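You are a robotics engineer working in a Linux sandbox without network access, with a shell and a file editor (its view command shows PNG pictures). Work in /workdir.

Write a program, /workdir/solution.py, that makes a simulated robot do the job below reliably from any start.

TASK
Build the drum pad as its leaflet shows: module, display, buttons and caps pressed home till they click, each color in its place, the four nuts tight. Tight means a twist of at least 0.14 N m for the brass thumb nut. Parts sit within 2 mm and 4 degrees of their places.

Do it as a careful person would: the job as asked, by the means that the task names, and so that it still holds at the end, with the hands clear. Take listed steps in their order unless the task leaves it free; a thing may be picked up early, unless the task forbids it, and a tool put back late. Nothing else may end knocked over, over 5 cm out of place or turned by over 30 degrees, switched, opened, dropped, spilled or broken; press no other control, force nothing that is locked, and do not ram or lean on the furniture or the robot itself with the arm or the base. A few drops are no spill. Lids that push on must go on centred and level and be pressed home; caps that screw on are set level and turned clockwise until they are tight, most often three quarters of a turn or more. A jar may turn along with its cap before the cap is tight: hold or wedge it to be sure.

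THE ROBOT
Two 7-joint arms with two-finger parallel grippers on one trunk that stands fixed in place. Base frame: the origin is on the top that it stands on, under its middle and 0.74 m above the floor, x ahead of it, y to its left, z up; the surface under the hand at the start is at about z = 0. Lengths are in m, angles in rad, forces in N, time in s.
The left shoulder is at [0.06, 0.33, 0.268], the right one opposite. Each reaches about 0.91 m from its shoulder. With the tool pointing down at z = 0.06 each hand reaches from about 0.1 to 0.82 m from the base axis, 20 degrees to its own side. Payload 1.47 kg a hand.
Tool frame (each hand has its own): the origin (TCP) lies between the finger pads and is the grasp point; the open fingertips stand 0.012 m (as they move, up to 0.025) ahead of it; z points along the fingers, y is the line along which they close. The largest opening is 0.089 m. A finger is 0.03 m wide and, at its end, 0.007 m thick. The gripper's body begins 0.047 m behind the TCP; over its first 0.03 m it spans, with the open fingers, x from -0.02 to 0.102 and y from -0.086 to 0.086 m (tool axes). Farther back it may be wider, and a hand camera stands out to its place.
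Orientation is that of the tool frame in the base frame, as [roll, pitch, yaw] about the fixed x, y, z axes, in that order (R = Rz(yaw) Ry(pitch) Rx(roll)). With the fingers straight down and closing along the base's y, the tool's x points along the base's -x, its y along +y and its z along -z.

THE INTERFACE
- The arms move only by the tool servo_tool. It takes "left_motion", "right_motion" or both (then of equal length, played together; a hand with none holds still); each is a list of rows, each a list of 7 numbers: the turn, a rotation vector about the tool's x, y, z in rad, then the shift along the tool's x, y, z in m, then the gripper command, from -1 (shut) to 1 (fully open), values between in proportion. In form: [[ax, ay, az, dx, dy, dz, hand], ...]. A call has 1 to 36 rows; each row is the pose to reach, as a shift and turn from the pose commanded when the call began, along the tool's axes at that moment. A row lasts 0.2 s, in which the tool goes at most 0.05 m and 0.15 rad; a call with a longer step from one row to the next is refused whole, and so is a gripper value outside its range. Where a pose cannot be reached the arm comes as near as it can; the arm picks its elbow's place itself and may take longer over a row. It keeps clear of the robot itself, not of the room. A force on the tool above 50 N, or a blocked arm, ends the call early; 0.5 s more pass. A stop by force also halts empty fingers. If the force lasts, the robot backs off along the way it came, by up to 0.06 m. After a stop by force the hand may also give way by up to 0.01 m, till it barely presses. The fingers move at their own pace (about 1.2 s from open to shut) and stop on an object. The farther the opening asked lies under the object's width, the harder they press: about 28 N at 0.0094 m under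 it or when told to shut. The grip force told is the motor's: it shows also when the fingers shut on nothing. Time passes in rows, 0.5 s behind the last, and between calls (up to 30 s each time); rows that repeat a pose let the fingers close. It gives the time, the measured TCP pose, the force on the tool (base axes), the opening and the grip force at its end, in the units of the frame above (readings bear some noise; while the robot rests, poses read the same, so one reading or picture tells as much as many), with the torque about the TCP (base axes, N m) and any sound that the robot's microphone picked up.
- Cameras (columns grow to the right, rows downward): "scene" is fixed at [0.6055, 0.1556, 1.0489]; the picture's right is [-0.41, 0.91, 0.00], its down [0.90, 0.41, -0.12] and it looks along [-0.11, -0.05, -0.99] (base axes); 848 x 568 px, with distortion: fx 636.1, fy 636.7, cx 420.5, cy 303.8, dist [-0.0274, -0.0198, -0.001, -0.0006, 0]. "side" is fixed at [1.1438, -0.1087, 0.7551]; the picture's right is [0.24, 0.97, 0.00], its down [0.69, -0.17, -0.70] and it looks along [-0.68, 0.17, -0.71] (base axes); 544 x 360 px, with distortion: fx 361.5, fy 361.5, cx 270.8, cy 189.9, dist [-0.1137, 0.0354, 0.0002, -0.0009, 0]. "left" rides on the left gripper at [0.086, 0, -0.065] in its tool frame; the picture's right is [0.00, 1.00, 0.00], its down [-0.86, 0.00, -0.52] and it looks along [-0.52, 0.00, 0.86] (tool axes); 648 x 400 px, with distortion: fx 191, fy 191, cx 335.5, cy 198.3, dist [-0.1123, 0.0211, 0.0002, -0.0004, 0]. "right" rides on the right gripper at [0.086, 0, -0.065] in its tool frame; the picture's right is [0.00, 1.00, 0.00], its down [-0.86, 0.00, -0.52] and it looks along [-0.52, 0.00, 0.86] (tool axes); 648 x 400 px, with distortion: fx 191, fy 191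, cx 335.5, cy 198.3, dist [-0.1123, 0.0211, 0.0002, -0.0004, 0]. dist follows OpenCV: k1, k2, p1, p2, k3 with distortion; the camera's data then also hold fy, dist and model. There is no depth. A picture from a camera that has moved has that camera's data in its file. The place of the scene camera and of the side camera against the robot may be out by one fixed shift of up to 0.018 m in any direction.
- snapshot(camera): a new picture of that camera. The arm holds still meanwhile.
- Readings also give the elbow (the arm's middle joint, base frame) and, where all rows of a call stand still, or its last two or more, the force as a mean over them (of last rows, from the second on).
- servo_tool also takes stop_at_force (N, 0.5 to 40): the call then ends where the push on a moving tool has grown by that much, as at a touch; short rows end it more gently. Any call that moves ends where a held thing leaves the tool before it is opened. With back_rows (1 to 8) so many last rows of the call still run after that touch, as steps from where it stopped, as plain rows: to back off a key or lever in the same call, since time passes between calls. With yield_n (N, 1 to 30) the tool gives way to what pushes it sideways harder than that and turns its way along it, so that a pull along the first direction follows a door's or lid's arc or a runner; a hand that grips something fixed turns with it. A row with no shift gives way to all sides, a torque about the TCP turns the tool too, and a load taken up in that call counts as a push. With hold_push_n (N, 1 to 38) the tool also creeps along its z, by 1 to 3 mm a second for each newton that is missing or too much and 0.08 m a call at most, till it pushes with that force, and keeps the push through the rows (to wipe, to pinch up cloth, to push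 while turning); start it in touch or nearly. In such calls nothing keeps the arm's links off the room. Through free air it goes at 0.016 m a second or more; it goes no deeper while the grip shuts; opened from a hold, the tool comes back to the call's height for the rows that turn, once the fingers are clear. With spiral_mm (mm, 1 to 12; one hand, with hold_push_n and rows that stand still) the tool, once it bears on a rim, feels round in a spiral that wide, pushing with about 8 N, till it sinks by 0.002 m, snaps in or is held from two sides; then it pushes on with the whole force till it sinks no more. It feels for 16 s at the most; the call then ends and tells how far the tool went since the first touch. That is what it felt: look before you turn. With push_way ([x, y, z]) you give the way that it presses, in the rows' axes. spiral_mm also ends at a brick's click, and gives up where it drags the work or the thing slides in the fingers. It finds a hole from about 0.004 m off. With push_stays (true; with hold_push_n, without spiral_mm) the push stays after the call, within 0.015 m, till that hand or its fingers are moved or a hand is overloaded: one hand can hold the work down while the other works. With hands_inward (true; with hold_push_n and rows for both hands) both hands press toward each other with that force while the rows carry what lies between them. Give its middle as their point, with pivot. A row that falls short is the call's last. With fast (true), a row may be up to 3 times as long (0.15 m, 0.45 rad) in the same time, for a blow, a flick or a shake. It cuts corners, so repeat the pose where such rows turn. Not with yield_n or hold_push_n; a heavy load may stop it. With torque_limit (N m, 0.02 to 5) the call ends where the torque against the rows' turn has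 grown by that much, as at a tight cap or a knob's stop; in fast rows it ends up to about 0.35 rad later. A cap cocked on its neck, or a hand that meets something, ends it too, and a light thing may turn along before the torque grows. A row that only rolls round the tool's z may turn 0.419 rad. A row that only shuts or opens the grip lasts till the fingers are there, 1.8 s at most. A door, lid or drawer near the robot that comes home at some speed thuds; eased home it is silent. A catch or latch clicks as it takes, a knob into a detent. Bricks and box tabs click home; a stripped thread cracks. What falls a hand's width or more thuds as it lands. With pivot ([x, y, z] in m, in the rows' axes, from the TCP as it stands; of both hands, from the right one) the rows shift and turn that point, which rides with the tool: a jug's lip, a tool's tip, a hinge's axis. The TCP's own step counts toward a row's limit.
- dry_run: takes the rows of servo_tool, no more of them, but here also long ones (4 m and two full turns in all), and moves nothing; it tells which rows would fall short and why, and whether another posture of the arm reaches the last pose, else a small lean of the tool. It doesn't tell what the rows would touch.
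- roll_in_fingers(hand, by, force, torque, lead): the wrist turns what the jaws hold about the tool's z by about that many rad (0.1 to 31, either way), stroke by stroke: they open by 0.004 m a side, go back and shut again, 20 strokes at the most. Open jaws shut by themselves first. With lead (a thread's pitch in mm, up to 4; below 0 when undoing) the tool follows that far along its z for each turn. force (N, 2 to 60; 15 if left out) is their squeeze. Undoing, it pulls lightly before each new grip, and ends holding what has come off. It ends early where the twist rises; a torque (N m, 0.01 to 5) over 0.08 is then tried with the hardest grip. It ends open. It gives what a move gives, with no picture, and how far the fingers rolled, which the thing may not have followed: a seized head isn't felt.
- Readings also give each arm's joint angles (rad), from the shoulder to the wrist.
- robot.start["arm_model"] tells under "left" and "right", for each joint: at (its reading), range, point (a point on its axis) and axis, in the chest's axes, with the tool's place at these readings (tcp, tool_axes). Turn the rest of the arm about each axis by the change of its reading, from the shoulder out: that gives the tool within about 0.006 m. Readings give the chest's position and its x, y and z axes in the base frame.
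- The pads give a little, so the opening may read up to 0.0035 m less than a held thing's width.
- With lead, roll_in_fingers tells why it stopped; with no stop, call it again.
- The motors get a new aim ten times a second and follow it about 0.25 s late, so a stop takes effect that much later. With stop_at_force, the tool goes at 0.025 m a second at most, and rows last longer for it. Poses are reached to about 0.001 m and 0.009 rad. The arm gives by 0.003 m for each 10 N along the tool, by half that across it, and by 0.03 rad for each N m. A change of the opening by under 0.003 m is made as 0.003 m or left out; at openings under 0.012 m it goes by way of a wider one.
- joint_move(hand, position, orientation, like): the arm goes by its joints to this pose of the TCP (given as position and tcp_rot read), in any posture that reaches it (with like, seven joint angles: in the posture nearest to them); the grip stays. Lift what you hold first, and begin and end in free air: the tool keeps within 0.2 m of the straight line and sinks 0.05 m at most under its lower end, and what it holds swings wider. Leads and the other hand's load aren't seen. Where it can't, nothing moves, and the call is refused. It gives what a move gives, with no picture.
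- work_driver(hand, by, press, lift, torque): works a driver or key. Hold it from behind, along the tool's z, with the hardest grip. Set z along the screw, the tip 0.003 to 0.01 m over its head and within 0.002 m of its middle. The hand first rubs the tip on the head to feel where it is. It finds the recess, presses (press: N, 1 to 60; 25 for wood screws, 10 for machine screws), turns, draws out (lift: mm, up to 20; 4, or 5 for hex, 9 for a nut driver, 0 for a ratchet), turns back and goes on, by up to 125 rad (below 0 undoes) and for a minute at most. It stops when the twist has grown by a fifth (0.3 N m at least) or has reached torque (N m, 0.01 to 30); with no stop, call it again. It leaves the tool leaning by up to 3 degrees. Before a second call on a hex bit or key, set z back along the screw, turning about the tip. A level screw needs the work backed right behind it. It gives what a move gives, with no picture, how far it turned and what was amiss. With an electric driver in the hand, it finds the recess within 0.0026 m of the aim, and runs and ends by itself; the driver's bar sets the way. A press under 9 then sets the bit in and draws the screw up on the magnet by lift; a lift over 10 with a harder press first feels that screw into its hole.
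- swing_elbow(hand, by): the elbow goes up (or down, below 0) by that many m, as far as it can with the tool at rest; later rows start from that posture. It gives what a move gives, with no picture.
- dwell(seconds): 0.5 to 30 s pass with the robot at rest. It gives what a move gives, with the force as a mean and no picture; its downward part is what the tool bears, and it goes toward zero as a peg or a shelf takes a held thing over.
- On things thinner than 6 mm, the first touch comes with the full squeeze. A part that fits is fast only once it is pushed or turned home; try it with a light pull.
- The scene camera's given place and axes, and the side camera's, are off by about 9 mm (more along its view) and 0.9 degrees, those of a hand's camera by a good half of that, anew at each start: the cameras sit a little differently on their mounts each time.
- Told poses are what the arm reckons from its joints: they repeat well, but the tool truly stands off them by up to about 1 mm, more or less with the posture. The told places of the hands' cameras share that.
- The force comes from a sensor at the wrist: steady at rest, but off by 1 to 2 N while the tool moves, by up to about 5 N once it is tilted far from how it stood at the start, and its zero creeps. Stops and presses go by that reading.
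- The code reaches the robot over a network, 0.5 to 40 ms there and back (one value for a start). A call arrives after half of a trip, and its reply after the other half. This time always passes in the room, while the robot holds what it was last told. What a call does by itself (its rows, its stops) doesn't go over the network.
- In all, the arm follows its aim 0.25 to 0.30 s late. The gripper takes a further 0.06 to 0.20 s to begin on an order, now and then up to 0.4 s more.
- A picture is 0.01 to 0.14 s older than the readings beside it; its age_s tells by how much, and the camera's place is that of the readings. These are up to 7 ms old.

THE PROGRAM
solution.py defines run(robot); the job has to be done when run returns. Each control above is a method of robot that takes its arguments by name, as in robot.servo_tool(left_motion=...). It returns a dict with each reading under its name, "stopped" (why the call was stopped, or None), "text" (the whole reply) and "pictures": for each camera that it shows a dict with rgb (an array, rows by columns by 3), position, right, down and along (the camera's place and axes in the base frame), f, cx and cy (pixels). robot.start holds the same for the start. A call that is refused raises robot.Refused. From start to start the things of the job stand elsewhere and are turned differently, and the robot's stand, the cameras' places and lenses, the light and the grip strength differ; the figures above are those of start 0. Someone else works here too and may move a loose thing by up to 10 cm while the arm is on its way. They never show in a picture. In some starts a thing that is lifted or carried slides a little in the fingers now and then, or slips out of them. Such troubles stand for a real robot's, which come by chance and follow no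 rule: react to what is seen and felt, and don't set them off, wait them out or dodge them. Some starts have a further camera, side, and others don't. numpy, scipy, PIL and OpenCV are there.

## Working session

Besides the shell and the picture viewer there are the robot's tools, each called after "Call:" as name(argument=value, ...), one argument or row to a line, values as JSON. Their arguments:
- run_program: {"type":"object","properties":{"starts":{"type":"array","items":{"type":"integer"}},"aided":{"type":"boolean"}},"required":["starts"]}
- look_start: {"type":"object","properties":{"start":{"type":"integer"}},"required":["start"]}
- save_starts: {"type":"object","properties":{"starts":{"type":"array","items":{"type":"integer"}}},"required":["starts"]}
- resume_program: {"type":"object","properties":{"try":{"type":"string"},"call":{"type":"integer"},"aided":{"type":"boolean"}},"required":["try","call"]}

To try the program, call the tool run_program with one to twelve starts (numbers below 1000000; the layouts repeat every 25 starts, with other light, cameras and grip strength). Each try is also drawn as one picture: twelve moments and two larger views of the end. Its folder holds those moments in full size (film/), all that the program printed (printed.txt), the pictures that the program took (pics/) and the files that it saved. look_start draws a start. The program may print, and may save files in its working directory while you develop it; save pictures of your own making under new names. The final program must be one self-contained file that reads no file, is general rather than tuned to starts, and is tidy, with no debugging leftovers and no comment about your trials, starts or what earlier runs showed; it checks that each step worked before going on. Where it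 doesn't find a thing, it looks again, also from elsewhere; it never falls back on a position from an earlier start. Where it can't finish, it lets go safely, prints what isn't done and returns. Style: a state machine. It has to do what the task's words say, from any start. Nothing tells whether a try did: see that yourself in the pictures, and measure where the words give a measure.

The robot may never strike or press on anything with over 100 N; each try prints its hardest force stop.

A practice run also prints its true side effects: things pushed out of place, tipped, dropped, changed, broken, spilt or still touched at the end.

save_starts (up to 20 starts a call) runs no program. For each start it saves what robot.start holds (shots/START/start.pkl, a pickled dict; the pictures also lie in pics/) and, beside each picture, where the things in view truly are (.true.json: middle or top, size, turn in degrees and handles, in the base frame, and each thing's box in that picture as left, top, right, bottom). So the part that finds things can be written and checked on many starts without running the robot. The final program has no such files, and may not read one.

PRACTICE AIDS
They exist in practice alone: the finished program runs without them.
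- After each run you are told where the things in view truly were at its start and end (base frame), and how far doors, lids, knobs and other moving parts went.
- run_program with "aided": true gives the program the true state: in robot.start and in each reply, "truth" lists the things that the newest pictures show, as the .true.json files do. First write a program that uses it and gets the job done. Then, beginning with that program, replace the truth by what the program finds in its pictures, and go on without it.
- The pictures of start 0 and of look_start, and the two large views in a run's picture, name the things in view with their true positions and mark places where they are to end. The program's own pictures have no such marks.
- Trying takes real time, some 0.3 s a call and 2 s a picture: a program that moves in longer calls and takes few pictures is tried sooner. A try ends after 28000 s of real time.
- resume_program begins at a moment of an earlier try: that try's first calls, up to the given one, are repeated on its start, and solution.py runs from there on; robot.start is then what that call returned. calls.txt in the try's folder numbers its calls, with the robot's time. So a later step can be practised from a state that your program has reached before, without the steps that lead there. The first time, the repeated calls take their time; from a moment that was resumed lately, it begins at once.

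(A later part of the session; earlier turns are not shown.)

```bash
cd /workdir && cat src/e_parts.py src/f_bench.py
```

```text
# ------------------------------------------------------------------------------------------------
# Finding the small parts
# ------------------------------------------------------------------------------------------------

class Part:
    """A small part as it was seen. score tells how well its shape suited the pictures."""

    def __init__(self, kind, colour, pose, score=0.0):
        self.kind, self.colour, self.pose, self.score = kind, colour, pose, score
        self.shape, self.askew, self.lead = SHAPES[kind], False, 0.0

    def at(self, pose):
        moved = copy.copy(self)
        moved.pose = pose
        return moved

    def edges(self, view):
        edges, bold = self.shape.edges(self.pose.local(view.camera.p))
        edges = placed(edges, self.pose)
        seen = view.sees(edges[:, :3])
        return edges[seen], bold[seen]

    @property
    def skin(self):
        return self.pose(self.shape.skin)


def ramp(value, low, high):
    return np.clip((value - low) / (high - low), 0, 1).astype(np.float32)


def paint(view, mat):
    """Gives a view its layers: how much each pixel has each colour, and the edges' directions."""
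    pixels = view.project(mat[view.sees(mat)])
    over_mat = np.zeros_like(view.clear)
    over_mat[tuple(pixels.T[::-1].astype(int))] = 1
    over_mat = cv2.morphologyEx(over_mat, cv2.MORPH_CLOSE, np.ones((11, 11)))
    wood = view.sample(pixels)
    wood = wood[(wood[:, 2] < 0.87 * wood[:, 1]) & (wood[:, 2] > 0.55 * wood[:, 1])
                & (wood[:, 0] > wood[:, 1]) & (wood[:, 0] < 1.4 * wood[:, 1]) & (wood[:, 0] < 250)]
    wood = np.median(wood / wood[:, 1:2], 0) if len(wood) > 40 else np.array([1.19, 1, 0.74])
    rgb = cv2.GaussianBlur(view.rgb, (0, 0), 0.6)
    r, g, b = np.moveaxis(np.log((rgb + 6) / (175 * wood + 6)).astype(np.float32), -1, 0)
    a, c = r - g, b - g
    around = cv2.medianBlur(view.rgb[..., 2].astype(np.uint8), 91 if view.arm else 61)
    gleam = np.log((rgb[..., 2] + 6) / (around + 6.0))
    grey = ramp(c, 0.04, 0.13) * ramp(c, 0.6, 0.4) * ramp(abs(a + 0.1), 0.35, 0.2)
    gold = ramp(c, -0.12, -0.35) * ramp(a, -0.45, -0.3) * ramp(a + 0.2 * c, 0.3, 0.15)
    warm = ramp(a + 0.2 * c, -0.16, -0.06)
    blue = ramp(c, 0.36, 0.6) * ramp(a, -0.05, -0.25)
    view.tints = {
        "red": ramp(a, 0.2, 0.55) * ramp(c, -0.15, 0.05) * ramp(c, 0.7, 0.5),
        "green": ramp(a, -0.3, -0.6) * ramp(c, 0.25, 0.05), "blue": blue,
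        "yellow": gold * (1 - 0.6 * warm), "brass": gold * (0.4 + 0.6 * warm),
        "white": grey * ramp(gleam + 0.5 * over_mat, 0.1, 0.33),
        "slate": np.maximum(blue, grey * ramp(gleam, -0.25, -0.6))}
    view.shade = g
    shades = np.stack([0.5 * g, a, 1.3 * c], -1)
    dx, dy = (cv2.Sobel(shades, -1, *order, scale=1 / 8) for order in ((1, 0), (0, 1)))
    field = np.stack([(dx * dx - dy * dy).sum(2), 2 * (dx * dy).sum(2)], -1)
    field /= np.linalg.norm(field, axis=2, keepdims=True) + 0.028 ** 2
    view.fields = [cv2.GaussianBlur(field * view.clear[..., None], (0, 0), s) for s in (0.6, 1.5)]


def sharpness(view, point):
    """Pixels a mm at point, counting less toward the picture's rim."""
    local = view.camera.local(point)
    return view.focus[0] * MM / np.linalg.norm(local, axis=-1) * np.sqrt(abs(unit(local)[..., 2]))


def shifted_points(part, points, steps):
    """Points of the part after each small shift and turn of it."""
    reach = points @ part.pose.R.T
    return part.pose.p + steps[:, None, :3] + reach + np.cross(steps[:, None, 3:], reach)


def hole_merit(part, view, steps):
    """For each step, whether the end that faces the view is dark in its middle as it should be."""
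    eye = unit(part.pose.local(view.camera.p))
    end = np.sign(eye[2])
    reach = np.r_[[np.zeros(3)], ring(0, 0, 0, 5.5, 6)[:, :3]] + UP * end * part.shape.height / 2
    points = shifted_points(part, reach, steps)
    shades = view.sample(view.project(points), view.shade)
    dark = ramp(np.median(shades[:, 1:], axis=1) - shades[:, 0], 0.08, 0.4)
    merit = 2 * dark - 1 if end in part.shape.holes else -dark
    return merit * ramp(abs(eye[2]), 0.25, 0.55) * view.sees(points[0]).all()


def suit(part, views, steps=np.zeros((1, 6)), blur=False):
    """For each small shift and turn of the part, how well its edges suit the pictures."""
    total, weight = np.zeros(len(steps)), 1e-9
    for view in views:
        edges, bold = part.edges(view)
        if not bold.any():
            continue
        points, scale = edges[:, :3], sharpness(view, part.pose.p)
        ways = np.concatenate([np.broadcast_to(np.eye(3)[:, None], (3,) + points.shape),
                               np.cross(np.eye(3)[:, None], points - part.pose.p),
                               [edges[:, 3:], 0 * points]])
        pixels = view.project(points + 1e-4 * ways)
        slopes = (pixels[:7] - pixels[7]) / 1e-4
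        normal = unit(slopes[6])[:, ::-1] * [1, -1]
        double = np.c_[normal[:, 0] ** 2 - normal[:, 1] ** 2, 2 * normal.prod(1)]
        pixels = pixels[7] + np.tensordot(steps, slopes[:6], 1)
        merit = np.einsum("sek,ek->s", view.sample(pixels, view.fields[blur]), double)
        for side in (1, -1):
            beside = pixels[:, bold] + side * (1.3 + 1.2 * scale * blur) * normal[bold]
            merit += side * view.sample(beside, view.tints[part.colour]).sum(1)
        middle = (pixels[:, bold] + pixels.mean(1, keepdims=True)) / 2
        merit += 0.5 * (view.sample(middle, view.tints[part.colour]) - 0.7).sum(1)
        if part.shape.holes and not blur:
            merit += 5 * hole_merit(part, view, steps)
        total += merit * scale
        weight += (bold.sum() + 0.3 * (~bold).sum()) * scale
    return total / weight / 2


SCATTER = np.random.default_rng(0).standard_normal((5, 150, 6)) * np.sign(np.arange(150))[:, None]


def unrest(part, ground, steps):
    """For each step, by how much the part would sink into the ground or lack support."""
    points = shifted_points(part, part.shape.skin[::3], steps)
    sunk = (ground.widened(-3)(points) - points[..., 2]).max(1)
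    gaps = points[..., 2] - ground.widened(3)(points)
    sides = [(points[0] - part.pose.p) @ level(a * 60 * DEG) > 2 * MM for a in range(6)]
    hanging = np.max([gaps[:, side].min(1) for side in sides], 0)
    return np.maximum(sunk - 0.8 * MM, 0) + np.maximum(hanging - MM, 0)


def improve(part, views, spread, ground=None):
    """The part moved, within a few times spread, to where it suits the pictures best."""
    def merit(steps, blur):
        scores = suit(part, views, steps, blur)
        return scores - 40 * unrest(part, ground, steps) if ground else scores

    for scatter, size in zip(SCATTER, (1, 0.7, 0.5, 0.3, 0.15)):
        steps = scatter * spread * size
        if not part.shape.box:
            steps[:, 3:] -= np.outer(steps[:, 3:] @ part.pose.axis, part.pose.axis)
        part = part.at(part.pose.nudged(steps[np.argsort(-merit(steps, size > 0.5))[:5]].mean(0)))
    part.score = float(merit(np.zeros((1, 6)), False)[0])
    return part


def polish(part, views, freedom):
    """The part fitted to a fraction of a pixel."""
    start = part.pose
    for reach in (1.5, 1):
        pose, edges = part.pose, [e[bold] for e, bold in map(part.edges, views)]
        traced = [view.trace(e, reach) for view, e in zip(views, edges)]
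        points = [pose.local(e[:, :3]) for e in edges]
        moved = np.r_[pose.p - start.p, turn_vector(pose.R @ start.R.T)]

        def residuals(step):
            return np.concatenate([edge_misfit(view, pose.nudged(step)(p), t)
                                   for view, p, t in zip(views, points, traced)])

        part = part.at(pose.nudged(
            least_squares(residuals, 6, lambda s: (moved + s) / freedom, 0.5, 2)))
    return part


def attitudes(kind, askew):
    """The ways in which a part can rest on even ground, or askew against a step."""
    yaws = np.arange(0, 360, 15) * DEG
    if SHAPES[kind].box:
        leans = [turn(level(a) * 25 * DEG) for a in yaws[::4]] if askew else [np.eye(3)]
        return [lean @ turn(UP * a) for lean in leans for a in yaws]
    lying = (84, 65, 108) if kind == "button" else (90, 55, 125)
    tipped = ([(25, yaws[::3]), (155, yaws[::3]), (lying[1], yaws), (lying[2], yaws)] if askew
              else [(0, [0]), (180, [0]), (lying[0], yaws)])
    return [turn(UP * a) @ turn([0, tilt * DEG, 0]) for tilt, headings in tipped for a in headings]


def alike(a, b, angle=40 * DEG):
    """Whether two parts are of one kind and turned much the same way."""
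    axes = slice(0 if a.shape.box else 2, 3)
    return a.kind == b.kind and (a.pose.R * b.pose.R).sum(0)[axes].min() > np.cos(angle)


EVEN = np.array([1.2 * MM, 1.2 * MM, 1e-5, 1e-4, 1e-4, 0.1])
ASKEW = np.array([1.2 * MM, 1.2 * MM, 1.2 * MM, 0.12, 0.12, 0.12])


def match(kind, colour, point, ground, views):
    """The likeliest poses near point for such a part at rest on the ground."""
    shape = SHAPES[kind]
    size = np.abs(shape.skin).max()
    ticks = np.arange(-8, 9) * 2 * MM
    shifts = np.array([(x, y, 0, 0, 0, 0) for x in ticks for y in ticks
                       if np.hypot(x, y) < 0.6 * size + 2 * MM])
    levels = np.unique(ground(point + ring(0, 0, 0, size / MM + 6, 16)[:, :3]))
    fits = []
    for askew in (False, True)[:len(levels)]:
        rough = []
        for axes in attitudes(kind, askew):
            part = Part(kind, colour, Pose(point, axes).at_height(shape.depth(axes)))
            points = shifted_points(part, shape.skin[::3], shifts)
            rises = np.maximum((ground.widened(-3)(points) - points[..., 2]).max(1), levels[0])
            if not askew:
                rises = levels[np.abs(rises[:, None] - levels).argmin(1)]
            steps = shifts + np.outer(rises, [0, 0, 1, 0, 0, 0])
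            scores = suit(part, views[:3], steps, True)
            rough.append(Part(kind, colour, part.pose.nudged(steps[scores.argmax()]), scores.max()))
        starts = []
        for part in sorted(rough, key=lambda part: -part.score):
            if len(starts) < 4 and part.score > 0.2 and not any(alike(part, s) for s in starts):
                starts.append(part)
        for part in starts:
            fit = improve(part, views, ASKEW if askew else EVEN, ground)
            fit.score, fit.askew = fit.score - 0.025 * askew, askew
            fits.append(fit)
    return fits


def blobs(views, grid, cell):
    """Places on a grid of points where the views agree on a colour, the clearest first."""
    weights = [view.sees(grid) * sharpness(view, grid) ** 2 for view in views]
    pixels = [view.project(grid) for view in views]
    found = []
    for colour in KINDS:
        share = sum(w * view.sample(p, view.tints[colour])
                    for view, w, p in zip(views, weights, pixels)) / (sum(weights) + 0.05)
        core = ndimage.gaussian_filter(share, 4 * MM / cell)
        rise = core - 0.8 * ndimage.gaussian_filter(share, 20 * MM / cell)
        peaks = (rise == ndimage.maximum_filter(rise, int(18 * MM / cell))) & (rise > 0.2)
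        found += list(zip(rise[peaks], itertools.repeat(colour), grid[peaks]))
    return sorted(found, key=lambda blob: -blob[0])


def identify(colour, point, ground, views):
    """The part of that colour near point, with its lead over the next best guess, or None."""
    fits = [fit for kind in KINDS[colour] for fit in match(kind, colour, point, ground, views)]
    if not fits:
        return None
    best = max(fits, key=lambda fit: fit.score)
    best.lead = best.score - max([fit.score for fit in fits if not alike(fit, best)], default=0)
    return polish(best, views, ASKEW if best.askew else EVEN)


# ------------------------------------------------------------------------------------------------
# What stands on the table
# ------------------------------------------------------------------------------------------------

class Relief:
    """Heights above the table, in cells of 1 mm around the mat. Called with points, it gives them."""

    CORNER = np.array([-0.7, -0.35])

    def __init__(self, mat, heights=None):
        self.mat, self.wider = mat, {}
        self.heights = np.zeros((900, 1400), np.uint16) if heights is None else heights

    def cells(self, points):
        cells = (self.mat.local(points)[..., :2] - self.CORNER) / MM + 0.5
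        return np.clip(cells, 0, np.array(self.heights.shape[::-1]) - 1).astype(np.int32)

    def __call__(self, points):
        cells = self.cells(points)
        return self.heights[cells[..., 1], cells[..., 0]] * (0.1 * MM)

    def with_blocks(self, blocks):
        """With these boxes on it, each given with the pose of its frame."""
        heights = self.heights.copy()
        corners = [pose(box_points(*box, 1)) for pose, box in blocks]
        for points in sorted(corners, key=lambda points: points[:, 2].max()):
            cv2.fillConvexPoly(heights, cv2.convexHull(self.cells(points)),
                               round(points[:, 2].max() / (0.1 * MM)))
        return Relief(self.mat, np.maximum(heights, self.heights))

    def with_parts(self, parts):
        heights = self.heights.copy()
        for part in parts:
            skin = part.skin
            np.maximum.at(heights, tuple(self.cells(skin).T[::-1]),
                          np.maximum(skin[:, 2] / (0.1 * MM), 0).astype(np.uint16))
        return Relief(self.mat, heights)

    def widened(self, by):
        """With everything wider on all sides by so many mm, or narrower."""
        if by not in self.wider:
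            disc = cv2.getStructuringElement(cv2.MORPH_ELLIPSE, (2 * abs(by) + 1,) * 2)
            change = cv2.dilate if by > 0 else cv2.erode
            self.wider[by] = Relief(self.mat, change(self.heights, disc))
        return self.wider[by]


def search_kit(scene):
    """Rough poses of the three panels from the scene camera."""
    case = search_panel(PANELS["case"], scene, (0.45, 0), 0.35, np.arange(0, 180, 4) * DEG, 4 * MM)
    if case.R[:2, 1] @ case.p[:2] > 0:
        case = Pose.flat(case.p, case.yaw + np.pi)
    yaws = case.yaw + np.array([-4, 0, 4, 176, 180, 184]) * DEG
    return {"case": case, **{name: search_panel(PANELS[name], scene, case.p, 0.42, yaws, 3 * MM)
                             for name in ("board", "plate")}}


def align_scene(scene, rough, panels):
    """Corrects the scene camera's place so that it shows the panels where they were measured."""
    case = panels["case"]
    edges = np.vstack([placed(PANELS[name].edges, case.inverse() * panels[name]) for name in panels])
    true, seen = (np.array([poses[name].p @ [1, 1j, 0] for name in panels])
                  for poses in (panels, rough))
    twist = np.angle(np.vdot(true - true.mean(), seen - seen.mean()))
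    shown, _ = fit_edges(edges, Pose.flat(rough["case"].p, case.yaw + twist), [scene],
                         np.array([0.03] * 5 + [0.1]), (8, 6, 4, 3, 2, 1.5, 1.5))
    scene.told = case * shown.inverse() * scene.told


def search_leaflet(scene, case):
    """The pose of the leaflet's foot. It stands behind the case and is whiter than what's around."""
    points = LEAFLET_EDGES[:, :3]
    inward = unit(points.mean(0) - points) * 9 * MM
    u, v = np.meshgrid(np.arange(-0.25, 0.25, 0.006), np.arange(0.12, 0.3, 0.004))
    feet = case.at_height(0)(np.c_[u.ravel(), v.ravel(), np.zeros(u.size)])
    white, best = scene.rgb.min(2), []
    for angle in np.arange(-30, 31, 1.5) * DEG:
        axes = turn(UP * (case.yaw + angle))
        inner, outer = (scene.project(feet[:, None] + (points + k * inward) @ axes.T) for k in (1, -1))
        seen = scene.sample(inner, scene.clear) & scene.sample(outer, scene.clear)
        scores = (np.clip(scene.sample(inner, white) - scene.sample(outer, white), -40, 50) * seen).sum(1)
        best.append((scores.max(), Pose(feet[scores.argmax()], axes)))
    return fit_edges(LEAFLET_EDGES, max(best, key=lambda b: b[0])[1], [scene], LEVEL, (4, 3, 2))[0]


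class Bench:
    """The mat, the leaflet, the panels, the loose parts and the parts that are fitted."""

    def __init__(self, panels, leaflet):
        self.panels, self.leaflet = dict(panels), leaflet
        self.mat = panels["case"].at_height(0)
        self.stands = [(panels[name].at_height(0), box) for name in panels for box in PANELS[name].stand]
        self.loose, self.fitted, self.mounted = [], [], {}
        self.update()

    @property
    def case(self):
        return self.panels["case"]

    def update(self):
        """Brings the ground up to date with the panels."""
        for name, place in self.mounted.items():
            self.panels[name] = self.case * place
        blocks = [(pose, box) for name, pose in self.panels.items() for box in PANELS[name].blocks]
        self.ground = Relief(self.mat).with_blocks(
            [(self.mat, MAT_BLOCK)] + self.stands + blocks + [(self.leaflet, b) for b in LEAFLET_BLOCKS])

    def obstacles(self, but=None):
        fitted = [part.at(self.case * part.pose) for part in self.fitted]
        return self.ground.with_parts([part for part in self.loose if part is not but] + fitted)

    def paint(self, view):
        (u0, v0, _), (u1, v1, z) = MAT_BLOCK + np.array([[4, 4, 0], [-4, -4, 0]]) * MM
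        paint(view, self.mat(np.mgrid[u0:u1:3 * MM, v0:v1:3 * MM, z:z:1j].reshape(3, -1).T))
        return view

    def showing(self, views, point):
        """Those of the views that show point and what is around it, the sharpest first."""
        around = point + box_points((-0.012, -0.012, 0), (0.012, 0.012, 0.012), 0.012)
        shown = []
        for view in views:
            ray = point + np.arange(0.012, 0.3, 0.002)[:, None] * unit(view.camera.p - point)
            if view.sees(around).mean() > 0.85 and (self.ground(ray) < ray[:, 2] + 3 * MM).all():
                shown.append(view)
        return sorted(shown, key=lambda view: -sharpness(view, point))[:5]

    def find_parts(self, views, centre, radius, lost=None):
        """The loose parts within radius of centre. One of the colour lost may also lie on a panel."""
        grid = ground_grid(centre, radius + 0.05, 3 * MM, 0)
        grid[..., 2] = self.ground.widened(-4)(grid) + 9 * MM
        found = [part.at(self.case * part.pose) for part in self.fitted]
        for _, colour, point in blobs(views, grid, 3 * MM):
            u, v, _ = self.mat.local(point)
            taken = any(part.colour == colour and np.linalg.norm(part.skin - point, axis=1).min() < 0.009
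                        for part in found)
            built_on = self.ground(point) > MAT + MM or any(
                PANELS[name].covers(pose, point, 4 * MM) for name, pose in self.panels.items())
            if (taken or apart(point, centre) > radius + 0.02 or abs(u) > 0.58 or not -0.235 < v < 0.24
                    or point[2] > 0.075 or (built_on and colour != lost)):
                continue
            shown = self.showing(views, point)
            part = identify(colour, point, self.ground, shown) if len(shown) > 1 else None
            if part and part.score > 0.27:
                found.append(part)
        kept = found[:len(self.fitted)]
        for part in sorted(found[len(kept):], key=lambda part: -part.score):
            if all(np.linalg.norm(part.pose.p - other.pose.p) > 0.016 for other in kept):
                kept.append(part)
        return [part for part in kept[len(self.fitted):] if apart(part.pose.p, centre) < radius]
```

```bash
cd /workdir && cat dev.py rec.py ds.py e1.py t5.py cal.py; cat base.py | head -80
```

```text
# ---- development only: recorder ----
import pickle, time, traceback
OUT = open('out.txt', 'w')
def log(*a):
    print(*[np.round(x, 4) if isinstance(x, (np.ndarray, float)) else x for x in a], file=OUT, flush=True)
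class Recorder:
    def __init__(s, robot):
        s._r = robot; s.start = robot.start; s.Refused = robot.Refused; s.f = open('rec.pkl', 'wb'); s.last = robot.start; s.n = 0; s.clock = 0
        pickle.dump(('start', {}, dict(robot.start)), s.f); s.t0 = time.time()
    def __getattr__(s, name):
        def call(**kw):
            s.n += 1
            try:
                o = getattr(s._r, name)(**kw)
            except s._r.Refused as e:
                pickle.dump((name, kw, ('refused', str(e))), s.f); s.f.flush(); log('  REFUSED', name, str(e)); raise
            pickle.dump((name, kw, dict(o)), s.f); s.f.flush(); s.last = o; s.clock = o.get('clock', s.clock)
            ex = {k[:60]: str(v)[:90] for k, v in o.items() if v is not None and k not in ('text', 'taken', 'pictures', 'truth', 'clock', 'chest position', 'chest axes') and not k.startswith(('left_', 'right_', 'left joints', 'right joints', 'hardest', 'stops so'))}
            if ex: log('   #%d' % s.n, o.get('clock'), name, ex)
            return o
        return call
import pickle
def load(d):
    out=[];f=open(d+'/rec.pkl','rb')
    while True:
        try: out.append(pickle.load(f))
        except EOFError: return out
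def things(o):
    T=o.get('truth',[]);return T['things'] if isinstance(T,dict) else T
def views(d):
    import lib
    r=load(d)
    class Rb: start=r[0][2]
    arms={s:lib.Arm(Rb,s) for s in('left','right')};V=[]
    for k,(name,kw,o) in enumerate(r):
        if isinstance(o,tuple):continue
        if 'left_position' in o:
            for a in arms.values():a.read(o)
        if name=='snapshot':
            c=kw['camera'];v=lib.View(o['pictures'][c],arms.get(c));v.name=c;v.call=k;v.truth=things(o);v.w=arms[c].opening if c in arms else None;V.append(v)
    return arms,V,r
def draw(v,edges,scale=2,im=None,col=(255,0,255)):
    import cv2,numpy as np
    if im is None: im=cv2.resize(v.rgb.astype(np.uint8),None,fx=scale,fy=scale,interpolation=cv2.INTER_CUBIC)
    for p in v.project(edges[:,:3]):
        if np.abs(p).max()<3000: cv2.circle(im,tuple(np.round(((p+.5)*scale-.5)*16).astype(int)),16,col,-1,cv2.LINE_AA,4)
    return im
# cached dataset: calibrated views + merged truth
from cal import *
import vis,sys
RUNS=sorted(glob.glob('runs/014*'))
def scene_fix(scene,P,W):
    E=np.vstack([placed(PANELS[n].edges,W['case'].inverse()*W[n]) for n in W])
    A=np.array([W[n].p for n in W]);B=np.array([P[n].p for n in W]);a=A[:,0]+1j*A[:,1];b=B[:,0]+1j*B[:,1];k=np.vdot(a-a.mean(),b-b.mean())
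    T=Pose.flat(P['case'].p,W['case'].yaw+np.angle(k))
    T,sh=fit_edges(E,T,[scene],np.array([.03,.03,.03,.03,.03,.1]),(8,6,4,3,2,1.5,1.5));scene.told=W['case']*T.inverse()*scene.told
def load(d):
    c='v/cache_'+os.path.basename(d)+'.pkl'
    if not os.path.exists(c):
        arms,V,r,P,W=get(d);scene_fix(V[0],P,W)
        pickle.dump(({s:(a.mount.p,a.mount.R,a.bias) for s,a in arms.items()},(V[0].told.p,V[0].told.R),{n:(w.p,w.R) for n,w in W.items()}),open(c,'wb'))
    A,S,W=pickle.load(open(c,'rb'));arms,V,r=rec.views(d)
    for s,a in arms.items():a.mount=Pose(*A[s][:2]);a.bias=A[s][2]
    V[0].told=Pose(*S)
    for v in V:v.mask_hand()
    T=[]
    for v in V:
        for t in v.truth:
            if t['size'][0]<0.08 and t['size'][1]<0.08 and not any(np.linalg.norm(np.subtract(t['centre'],k['centre']))<0.012 and t['name']==k['name'] for k in T):T.append(t)
    return arms,V,{n:Pose(*w) for n,w in W.items()},T
def crop(v,x,half=0.03,n=160,up=None):
    c=v.camera;z=unit(x-c.p);a=unit(np.cross(c.R[:,1],z));b=np.cross(z,a);t=np.linspace(-half,half,n)
    P=x+t[None,:,None]*a+t[:,None,None]*b;m=v.project(P).astype(np.float32)
    return cv2.remap(v.rgb,m[...,0],m[...,1],cv2.INTER_CUBIC).clip(0,255).astype(np.uint8),(lambda Q:(lambda q:np.stack([q@a,q@b],-1))((Q-c.p)*(np.linalg.norm(x-c.p)/((Q-c.p)@z))[...,None]+c.p-x)/(2*half)*(n-1)+(n-1)/2)
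def things(o):
    T=o.get('truth',[]);return T['things'] if isinstance(T,dict) else T
def run(robot):
    robot=Recorder(robot);log('wall',time.time())
    L,R=arms=[Arm(robot,s) for s in('left','right')]
    known=list(things(robot.start))
    def go(a,goal,opening=None,floor=CRUISE,tag=''):
        if goal is None: log('no view',a.side,tag);return False
        q=a.posture(goal)
        if q is None: log('no posture',a.side,goal.p,tag);return False
        t=robot.clock;ok=a.travel(goal,opening,floor);p=a.pose
        log(tag,a.side,ok,'dt',robot.clock-t,'err',np.round((a.pose.p-goal.p)/MM,1),np.round(turn_vector(a.pose.R@goal.R.T),3),'q',np.round(a.joints,2),'dq',np.round(a.joints-q,2))
        return True
    def shot(a):
        v=a.look()
        for t in things(robot.last):
            if not any(np.linalg.norm(np.subtract(t['centre'],k['centre']))<0.008 and t['name']==k['name'] for k in known):known.append(t)
        return v
    for a in arms: go(a,a.home,tag='home')
    scene=View(robot.snapshot(camera='scene')['pictures']['scene']);L.look();R.look()
    case=search_panel(PANELS['case'],scene,(0.45,0),0.35,np.arange(0,180,4)*DEG,4*MM)
    if case.R[:2,1]@case.p[:2]>0: case=Pose.flat(case.p,case.yaw+np.pi)
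    P={'case':case}
    for n in('board','plate'):P[n]=search_panel(PANELS[n],scene,case.p,0.42,case.yaw+np.array([-4,0,4,176,180,184])*DEG,3*MM)
    for n in P:log(n,P[n].p,P[n].yaw/DEG)
    for a,own,sg in((R,'plate',-1),(L,'board',1)):
        c=P[own].p;az=a.azimuth(c)
        plan=[a.camera_over(c,0.2,az+sg*70*DEG),a.camera_over(c,0.19,az-sg*70*DEG)]
        for u in(0.36,0.21,0.06):
            x=case((sg*u,-0.17,-0.04));plan.append(a.camera_over(x,0.21,a.azimuth(x)))
        c=case((sg*0.05,0,0));az=a.azimuth(c)
        plan+=[a.camera_over(c,0.2,az+60*DEG),a.camera_over(c,0.2,az-60*DEG)]
        for k,g in enumerate(plan):
            if go(a,g,tag='survey%d'%k):
                shot(a)
                if k==2:
                    p=a.pose;a.read(robot.dwell(seconds=0.5));log('  drift',np.round((a.pose.p-p.p)/MM,2),np.round(turn_vector(a.pose.R@p.R.T),4))
        def rank(t):
            n=t['name'];k=0 if 'module' in n or 'display' in n else 1 if 'cap' in n else 2 if 'nut' in n else 3
            odd=(t['tilt']>5 and not 82<t['tilt']<86)
            return k-3*odd+np.random.rand()*2.5
        mine=[t for t in known if t['size'][0]<0.08 and t['size'][1]<0.08 and sg*(apart(t['centre'],R.shoulder)-apart(t['centre'],L.shoulder))>0]
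        for t in sorted(mine,key=rank)[:5]:
            x=np.array(t['centre']);az=a.azimuth(x);log('TARGET',robot.n,t['name'],x,t['tilt'],t['yaw'])
            if go(a,a.camera_over(x,0.17,az),0.045,tag='A'):shot(a)
            g=Pose(x,pointing(az+np.random.uniform(-1.5,1.5))).at_height(0.085)
            if go(a,g,0.045,0.06,tag='B'):shot(a)
        for az in((-0.1,0.2,0.5) if a is R else (-0.55,)):
            g=Pose(a.shoulder+0.58*level(az),pointing(az)).at_height(0.10);a.travel(g,FULL_OPENING)
            for r in np.arange(0.59,0.735,0.01):
                o=a.move(Pose(a.shoulder+r*level(az),pointing(az)).at_height(0.10))
                hit='leant' in o['text'] or o['stopped']
                if hit or r>0.725:log('PROBE',a.side,az,round(r,2),bool(hit),a.joints);break
            a.move(g)
        go(a,a.home,FULL_OPENING,tag='home')
    log('wall',time.time())
from ds import *
import time
def prep(d):
    arms,V,W,T=load(d);c='v/leaf_'+d[-2:]+'.pkl'
    if not os.path.exists(c):L=search_leaflet(V[0],W['case']);pickle.dump((L.p,L.R),open(c,'wb'))
    B=Bench(W,Pose(*pickle.load(open(c,'rb'))))
    for v in V:B.paint(v)
    return arms,V,B,T
def report(p,T,B):
    t=min(T,key=lambda t:apart(t['centre'],p.pose.p));e=(p.pose.p-t['centre'])/MM
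    print('  %-6s %-7s ask %d sc %.2f rival %.2f tilt %3d'%(p.colour,p.kind,p.askew,p.score,p.score-p.lead,p.pose.tilt/DEG),(t['name'].split()[-1],t['tilt'],e.round(1).tolist(),round(wrap(p.pose.yaw-t['yaw']*DEG)/DEG) if p.shape.box else '') if np.linalg.norm(e)<15 else (B.mat.local(p.pose.p)/MM).round())
def pic(p,v):
    im,pr=crop(v,p.pose.p,0.03);im=im.copy()
    for q in pr(p.edges(v)[0][:,:3]):cv2.circle(im,tuple(q.round().astype(int)),1,(255,0,255),-1)
    cv2.putText(im,'%s %.2f %.2f %d'%(p.kind[:3],p.score,p.lead,p.pose.tilt/DEG),(2,12),0,.45,(255,0,255));return im
if __name__=='__main__':
  for d in RUNS[int(sys.argv[1]):int(sys.argv[2])]:
    arms,V,B,T=prep(d);t0=time.time();vs=[V[0]]+[v for v in V[3:] if v.w>0.085]
    K=B.find_parts(vs,B.case.p,0.55)
    print(d,len(K),'%.1fs'%(time.time()-t0))
    for p in K:report(p,T,B)
    pickle.dump([(p.kind,p.colour,p.pose.p,p.pose.R,p.score) for p in K],open('v/parts_'+d[-2:]+'.pkl','wb'))
import rec,glob,pickle,os
from lib import *
def coarse(scene):
    case=search_panel(PANELS['case'],scene,(0.45,0),0.35,np.arange(0,180,4)*DEG,4*MM)
    if case.R[:2,1]@case.p[:2]>0: case=Pose.flat(case.p,case.yaw+np.pi)
    P={'case':case}
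    for n in('board','plate'):P[n]=search_panel(PANELS[n],scene,case.p,0.42,case.yaw+np.array([-4,0,4,176,180,184])*DEG,3*MM)
    return P
def get(d,verbose=False):
    arms,V,r=rec.views(d);scene=V[0];P=coarse(scene);W={}
    for side,own in(('right','plate'),('left','board')):
        a=arms[side];vs=[v for v in V if v.name==side and v.w>0.085][1:]
        Q,m=calibrate(a,vs,[own]*2+[None]*(len(vs)-4)+['case']*2,P)
        if side=='left':
            off=W['case'].p-Q['case'].p;a.bias=a.bias+off;W['board']=Q['board'].shifted(off)
        else:W.update(Q)
        if verbose:print(d[-7:],side,len(vs),m.round(2),((a.mount.p-MOUNT.p)/MM).round(1),(a.bias/MM).round(1),{n:(*(q.p[:2]/MM).round(1).tolist(),round(q.yaw/DEG,2)) for n,q in Q.items() if n!='case'})
    for v in V:v.mask_hand()
    return arms,V,r,P,W
import numpy as np, cv2, pickle
from scipy.spatial.transform import Rotation as Rot

def rpy(v): return Rot.from_euler('xyz', v).as_matrix()
def rv(v): return Rot.from_rotvec(v).as_matrix()
def logR(R): return Rot.from_matrix(R).as_rotvec()
def down(yaw):
    """tool down, tool x along base direction yaw"""
    c,s=np.cos(yaw),np.sin(yaw)
    return np.array([[c,s,0],[s,-c,0],[0,0,-1.]])
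class Arm:
    def __init__(s,robot,name):
        s.r=robot;s.n=name;s.g=1.0;s.take(robot.start)
    def take(s,o):
        s.o=o;s.p=np.array(o[s.n+'_position']);s.R=rpy(o[s.n+'_tcp_rot']);s.q=np.array(o[s.n+'_joint angles'])
        s.w=o[s.n+'_gripper_width'];s.f=np.array(o[s.n+'_ft_force'])
        return o
    def rows(s,p,R,g,step=0.04,astep=0.14,rot=None):
        d=s.R.T@(np.array(p)-s.p); w=logR(s.R.T@R) if rot is None else np.array(rot)
        n=max(1,int(np.ceil(max(np.linalg.norm(d)/step,np.linalg.norm(w)/astep))))
        return [[*map(float,w*k/n),*map(float,d*k/n),float(g)] for k in range(1,n+1)]
    def go(s,p,R=None,g=None,step=0.04,hold=1,rot=None,**kw):
        if R is None:R=s.R
        if g is not None:s.g=g
        rows=s.rows(p,R,s.g,step,rot=rot)
        rows+= [rows[-1]]*hold
        if len(rows)>36:
            s.take(s.r.servo_tool(**{s.n+'_motion':rows[:30]},**kw)); return s.go(p,R,g,step,hold,**kw)
        return s.take(s.r.servo_tool(**{s.n+'_motion':rows},**kw))
    def jm(s,p,R,like=None):
        kw={} if like is None else {'like':list(like)}
        return s.take(s.r.joint_move(hand=s.n,position=list(map(float,p)),orientation=list(map(float,Rot.from_matrix(R).as_euler('xyz'))),**kw))
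OUT=open('out.txt','w')
def log(*a):
    print(*[np.round(x,4) if isinstance(x,np.ndarray) else x for x in a],file=OUT,flush=True)
def extra(o):
    return {k[:30]:str(v)[:(45 if k=='stopped' and 'as much as was asked' in v else 400)] for k,v in o.items() if not k.startswith(('left_','right_','chest','left joints','right joints','stopped in')) and k not in('text','pictures','truth','clock') and v is not None}
def tipz(w): return float(np.interp(w,[0,.022,.045,.067,.089],[.0244,.0254,.0235,.0195,.0125]))
def G(w): return float(np.clip(w/0.089*2-1,-1,1))
def grip(A,w):
    A.g=G(w);return A.take(A.r.servo_tool(**{A.n+'_motion':[[0,0,0,0,0,0,A.g]]}))
def fine(A,p,R,n=3):
    for _ in range(n):
        A.go(p,R,hold=1)
        if np.linalg.norm(A.p-p)<0.0002 and np.linalg.norm(logR(A.R.T@R))<0.0015:break
def rep(A,t):
    o=A.o;log(t,o['clock'],A.p,np.round(logR(A.R@down(np.arctan2(A.R[1,0],A.R[0,0])).T),3),'yaw',round(np.degrees(np.arctan2(A.R[1,0],A.R[0,0])),2),'w',A.w,'F',A.f,o[A.n+'_ft_torque'],extra(o))
def tru(robot,name,cam='side'):
    o=robot.snapshot(camera=cam);T=o['truth'];T=T['things'] if isinstance(T,dict) else T
    for t in T:
        if name in t['name'] and (t['centre'][2]>0.04 or name not in('nut','button')): log('  truth',t['name'],t['centre'],t['yaw'],t['tilt'],t['foot_top_z'])
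```

```bash
cd /workdir && grep -h PROBE runs/014*/out.txt | head -50 | cut -c1-150; ls runs | tail -30; ls runs/014_start25; cat runs/014_start25/printed.txt | head -20; grep -h "^A \|^B \|^surv" runs/014_start25/out.txt | cut -c1-220 | head -24
```

```text
PROBE right -0.1 0.7 True [-0.168  1.009  0.14   0.881 -0.126  1.26   0.051]
PROBE right 0.2 0.7 True [ 0.098  1.011  0.215  0.888 -0.188  1.258  0.073]
PROBE right 0.5 0.71 True [ 0.38   1.107  0.311  0.723 -0.283  1.34   0.089]
PROBE left -0.55 0.73 False [ 0.695  1.396 -1.3    0.407 -1.885 -1.611  2.871]
PROBE right -0.1 0.67 True [-0.169  0.827  0.108  1.199 -0.087  1.115  0.042]
PROBE right 0.2 0.69 True [ 0.099  0.941  0.187  1.011 -0.159  1.201  0.07 ]
PROBE right 0.5 0.69 True [ 0.346  0.955  0.291  1.002 -0.253  1.215  0.112]
PROBE left -0.55 0.73 False [ 0.546  1.25   0.019  0.442 -0.017  1.452  0.005]
PROBE right -0.1 0.71 True [-0.003  1.082 -0.236  0.756  0.213  1.316 -0.073]
PROBE right 0.2 0.72 True [ 0.236  1.243 -0.152  0.45   0.145  1.449 -0.031]
PROBE right 0.5 0.73 False [ 0.518  1.216 -0.07   0.501  0.066  1.422 -0.014]
PROBE left -0.55 0.73 False [ 0.552  1.267 -0.01   0.407  0.009  1.468  0.   ]
PROBE right -0.1 0.72 True [-0.103  1.218  0.003  0.496 -0.003  1.424  0.002]
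PROBE right 0.2 0.73 False [ 0.178  1.236  0.087  0.468 -0.086  1.438  0.019]
PROBE right 0.5 0.73 False [ 0.459  1.241  0.171  0.464 -0.162  1.44   0.04 ]
PROBE left -0.55 0.73 False [ 0.515  1.264  0.162  0.421 -0.155  1.463  0.031]
PROBE right -0.1 0.69 True [ 0.028  0.944 -0.239  1.011  0.209  1.206 -0.089]
PROBE right 0.2 0.7 True [ 0.274  1.005 -0.157  0.892  0.14   1.251 -0.052]
PROBE right 0.5 0.72 True [ 0.515  1.234 -0.061  0.469  0.058  1.438 -0.01 ]
PROBE left -0.55 0.73 False [ 0.501  1.271  0.248  0.41  -0.243  1.47   0.051]
PROBE right -0.1 0.71 True [-0.202  1.079  0.246  0.77  -0.222  1.304  0.077]
PROBE right 0.2 0.7 True [ 0.037  1.014  0.34   0.909 -0.302  1.25   0.117]
PROBE right 0.5 0.71 True [ 0.333  1.098  0.417  0.768 -0.382  1.321  0.131]
PROBE left -0.55 0.73 False [ 0.634  1.251 -0.365  0.459  0.347  1.456 -0.075]
PROBE right -0.1 0.68 True [-0.175  0.888  0.129  1.1   -0.103  1.162  0.049]
PROBE right 0.2 0.69 True [ 0.091  0.948  0.204  0.998 -0.173  1.211  0.073]
PROBE right 0.5 0.69 True [ 0.339  0.956  0.305  1.002 -0.264  1.215  0.11 ]
PROBE left -0.55 0.73 False [ 0.602  1.257 -0.243  0.435  0.234  1.461 -0.051]
PROBE right -0.1 0.7 True [-0.016  1.004 -0.178  0.897  0.161  1.253 -0.063]
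PROBE right 0.2 0.71 True [ 0.227  1.082 -0.065  0.745  0.059  1.318 -0.016]
PROBE right 0.5 0.72 True [ 0.496  1.192  0.014  0.55  -0.01   1.403  0.005]
PROBE left -0.55 0.73 False [ 0.499  1.286  0.278  0.387 -0.265  1.482  0.052]
PROBE right -0.1 0.69 True [-0.059  0.941 -0.077  1.002  0.068  1.203 -0.028]
PROBE right 0.2 0.7 True [ 0.187  0.997  0.026  0.894 -0.019  1.246  0.012]
PROBE right 0.5 0.7 True [ 0.438  0.997  0.124  0.902 -0.108  1.244  0.044]
PROBE left -0.55 0.73 False [ 0.508  1.239  0.173  0.466 -0.161  1.445  0.037]
PROBE right -0.1 0.7 True [-0.127  0.998  0.056  0.894 -0.047  1.248  0.019]
PROBE right 0.2 0.71 True [ 0.143  1.08   0.136  0.75  -0.122  1.312  0.044]
PROBE right 0.5 0.72 True [ 0.438  1.229  0.23   0.487 -0.218  1.438  0.052]
PROBE left -0.55 0.73 False [ 0.485  1.272  0.302  0.417 -0.291  1.47   0.056]
PROBE right -0.1 0.69 True [-0.126  0.929  0.049  1.019 -0.045  1.19   0.023]
PROBE right 0.2 0.7 True [ 0.134  0.993  0.134  0.909 -0.12   1.241  0.052]
PROBE right 0.5 0.72 True [ 0.429  1.147  0.211  0.627 -0.195  1.372  0.054]
PROBE left -0.55 0.73 False [ 0.483  1.257  0.291  0.447 -0.279  1.461  0.059]
PROBE right -0.1 0.69 True [-0.234  0.948  0.251  1.009 -0.216  1.208  0.094]
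PROBE right 0.2 0.7 True [ 0.045  1.028  0.335  0.876 -0.297  1.276  0.112]
PROBE right 0.5 0.72 True [ 0.372  1.143  0.401  0.637 -0.367  1.408  0.108]
PROBE left -0.55 0.73 False [ 0.532  1.262  0.096  0.417 -0.094  1.463  0.017]
003_start1
004_start1
005_start1
006_start1
007_start1
008_start1
009_start1
010_start1
011_start1
012_start0
012_start1
013_start0
013_start1
014_start25
014_start27
014_start29
014_start30
014_start31
014_start34
014_start35
014_start36
014_start37
014_start38
014_start47
014_start48
calls.txt
film
film.png
out.txt
pics
printed.txt
rec.pkl
solution.py
survey0 right True dt 2.9 err [-0.1 -0.4 -0.5] [0.001 0.002 0.001] q [ 0.14  0.37  0.1   1.83 -0.04  0.94  1.32] dq [-0.09  0.    0.1  -0.   -0.04  0.    0.03]
survey1 right True dt 2.7 err [-0.2 -0.8 -0.3] [-0.003  0.     0.003] q [-0.28  0.41  0.4   1.84 -0.2   0.92 -1.17] dq [-0.36  0.03  0.4  -0.   -0.2   0.01  0.13]
survey2 right True dt 1.9 err [ 0.4 -0.1 -0.5] [-0.002 -0.002 -0.002] q [ 0.19  0.62  0.06  1.75 -0.11  0.25  0.08] dq [-0.06  0.01  0.06 -0.   -0.11 -0.    0.08]
survey3 right True dt 1.2 err [-0.7  0.4 -0.3] [ 0.001  0.    -0.001] q [ 0.34  0.74  0.15  1.24 -0.11  1.18  0.06] dq [-0.09  0.01  0.15  0.   -0.11  0.    0.06]
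survey4 right True dt 1.2 err [-0.8 -0.2 -0.4] [-0.002  0.001 -0.002] q [ 0.48  0.59  0.22  1.48 -0.14  1.09  0.09] dq [-0.17  0.01  0.22 -0.   -0.14  0.01  0.09]
survey5 right True dt 1.7 err [ 0.1 -1.1 -0.4] [0.004 0.002 0.001] q [ 0.16  0.1   0.38  2.21 -0.05  0.83 -1.11] dq [-0.38  0.01  0.38  0.   -0.05  0.    0.03]
survey6 right True dt 2.2 err [ 0.2 -0.5 -0.9] [-0.001  0.001  0.002] q [ 0.39  0.11  0.33  2.21 -0.05  0.84  1.17] dq [-0.33  0.01  0.33 -0.   -0.05  0.    0.03]
A right True dt 1.8 err [ 0.2 -0.8 -0.8] [-0.     0.004  0.001] q [ 0.17  0.7   0.3   1.58 -0.3   0.64  0.18] dq [-0.25  0.03  0.3  -0.01 -0.3   0.03  0.18]
A right True dt 1.4 err [ 0.1 -1.1 -0.1] [-0.003 -0.002  0.002] q [ 0.09  0.36  0.38  1.98 -0.18  0.84  0.12] dq [-0.36  0.03  0.38 -0.   -0.18  0.01  0.12]
B right True dt 1.2 err [ 0.1 -0.7 -1. ] [-0.002 -0.002  0.   ] q [ 0.23  0.53  0.25  1.77 -0.17  0.86  0.71] dq [-0.22  0.02  0.25 -0.   -0.17  0.01  0.11]
A right True dt 1.4 err [-0.2 -1.1 -0.9] [ 0.001  0.    -0.001] q [ 0.06  0.57  0.3   1.66 -0.2   0.95  0.13] dq [-0.25  0.02  0.3  -0.   -0.2   0.01  0.13]
B right True dt 1.5 err [ 0.3 -0.3 -0.4] [0.    0.002 0.003] q [ 0.2   0.75  0.16  1.39 -0.12  1.01  0.75] dq [-0.11  0.01  0.16 -0.01 -0.12  0.01  0.06]
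survey0 left True dt 4.4 err [ 0.  -0.2  0.5] [0.002 0.002 0.001] q [ 1.51 -0.68  0.22  3.04 -0.4   1.03  2.23] dq [-0.19 -0.02  0.22  0.01  0.14 -0.05 -0.11]
survey1 left True dt 4.3 err [ 0.4 -0.1  0. ] [ 0.001 -0.001  0.001] q [ 2.18 -0.37 -2.37  2.46 -2.89 -0.86  0.63] dq [ 2.32  0.   -2.37 -0.43 -3.4  -1.96  3.25]
survey2 left True dt 2.6 err [0.4 0.  0.5] [-0.003 -0.002  0.001] q [ 2.03  0.06 -2.2   2.33 -3.07 -0.84  3.06] dq [ 2.17  0.65 -2.2  -0.49 -3.07 -1.75  3.06]
survey3 left True dt 1.3 err [-0.4 -0.3 -0.1] [-0.001  0.001 -0.004] q [ 1.54  0.21 -1.46  2.26 -2.87 -0.88  2.83] dq [ 1.32  0.7  -1.46 -0.5  -2.87 -1.75  2.83]
survey4 left True dt 2.7 err [ 0.1  0.1 -0.1] [ 0.001 -0.001 -0.001] q [ 0.76  0.5  -0.52  1.68 -2.86 -1.03  2.9 ] dq [ 0.37  0.52 -0.52 -0.63 -2.86 -1.88  2.9 ]
survey5 left False dt 2.5 err [25.  23.8  2.4] [-0.004 -0.001 -0.114] q [ 1.66  1.36 -1.73  1.88 -1.82 -1.65  3.06] dq [ 0.8   1.38 -1.73 -0.47 -1.82 -2.46  1.92]
survey6 left True dt 3.7 err [0.  0.6 0.4] [-0.002  0.    -0.001] q [ 1.06  0.49 -0.56  1.74 -2.84 -1.    1.73] dq [ 0.4   0.51 -0.56 -0.61 -2.84 -1.81  2.87]
A left True dt 3.0 err [ 0.  -0.1  0.3] [-0.004  0.    -0.004] q [ 0.76  1.06 -0.58  0.88 -2.62 -1.32  2.89] dq [ 0.2   0.65 -0.58 -0.99 -2.62 -2.18  2.89]
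B left False dt 2.6 err [-24.7  15.3  16.4] [-0.002 -0.003  0.402] q [ 0.69  1.29 -0.82  0.48 -2.36 -1.51  2.65] dq [ 0.14  0.71 -0.82 -1.17 -2.36 -2.41  3.34]
A left True dt 4.4 err [ 0.3 -0.7 -2. ] [-0.005 -0.007  0.001] q [ 2.02  0.16 -2.18  2.54 -2.93 -0.7   2.88] dq [ 2.08  0.86 -2.18 -0.48 -2.93 -1.53  2.88]
B left True dt 2.5 err [ 1.  -0.5 -1.3] [-0.003 -0.008  0.001] q [ 1.18  0.48 -1.51  2.44 -2.43 -0.8   3.06] dq [ 1.24  0.87 -1.51 -0.45 -2.43 -1.44  2.34]
A left True dt 3.3 err [ 0.5 -0.5 -1. ] [-0.005 -0.005  0.004] q [ 1.57  0.29 -1.09  2.25 -2.76 -0.78  2.74] dq [ 0.93  0.61 -1.09 -0.51 -2.76 -1.49  2.74]
```

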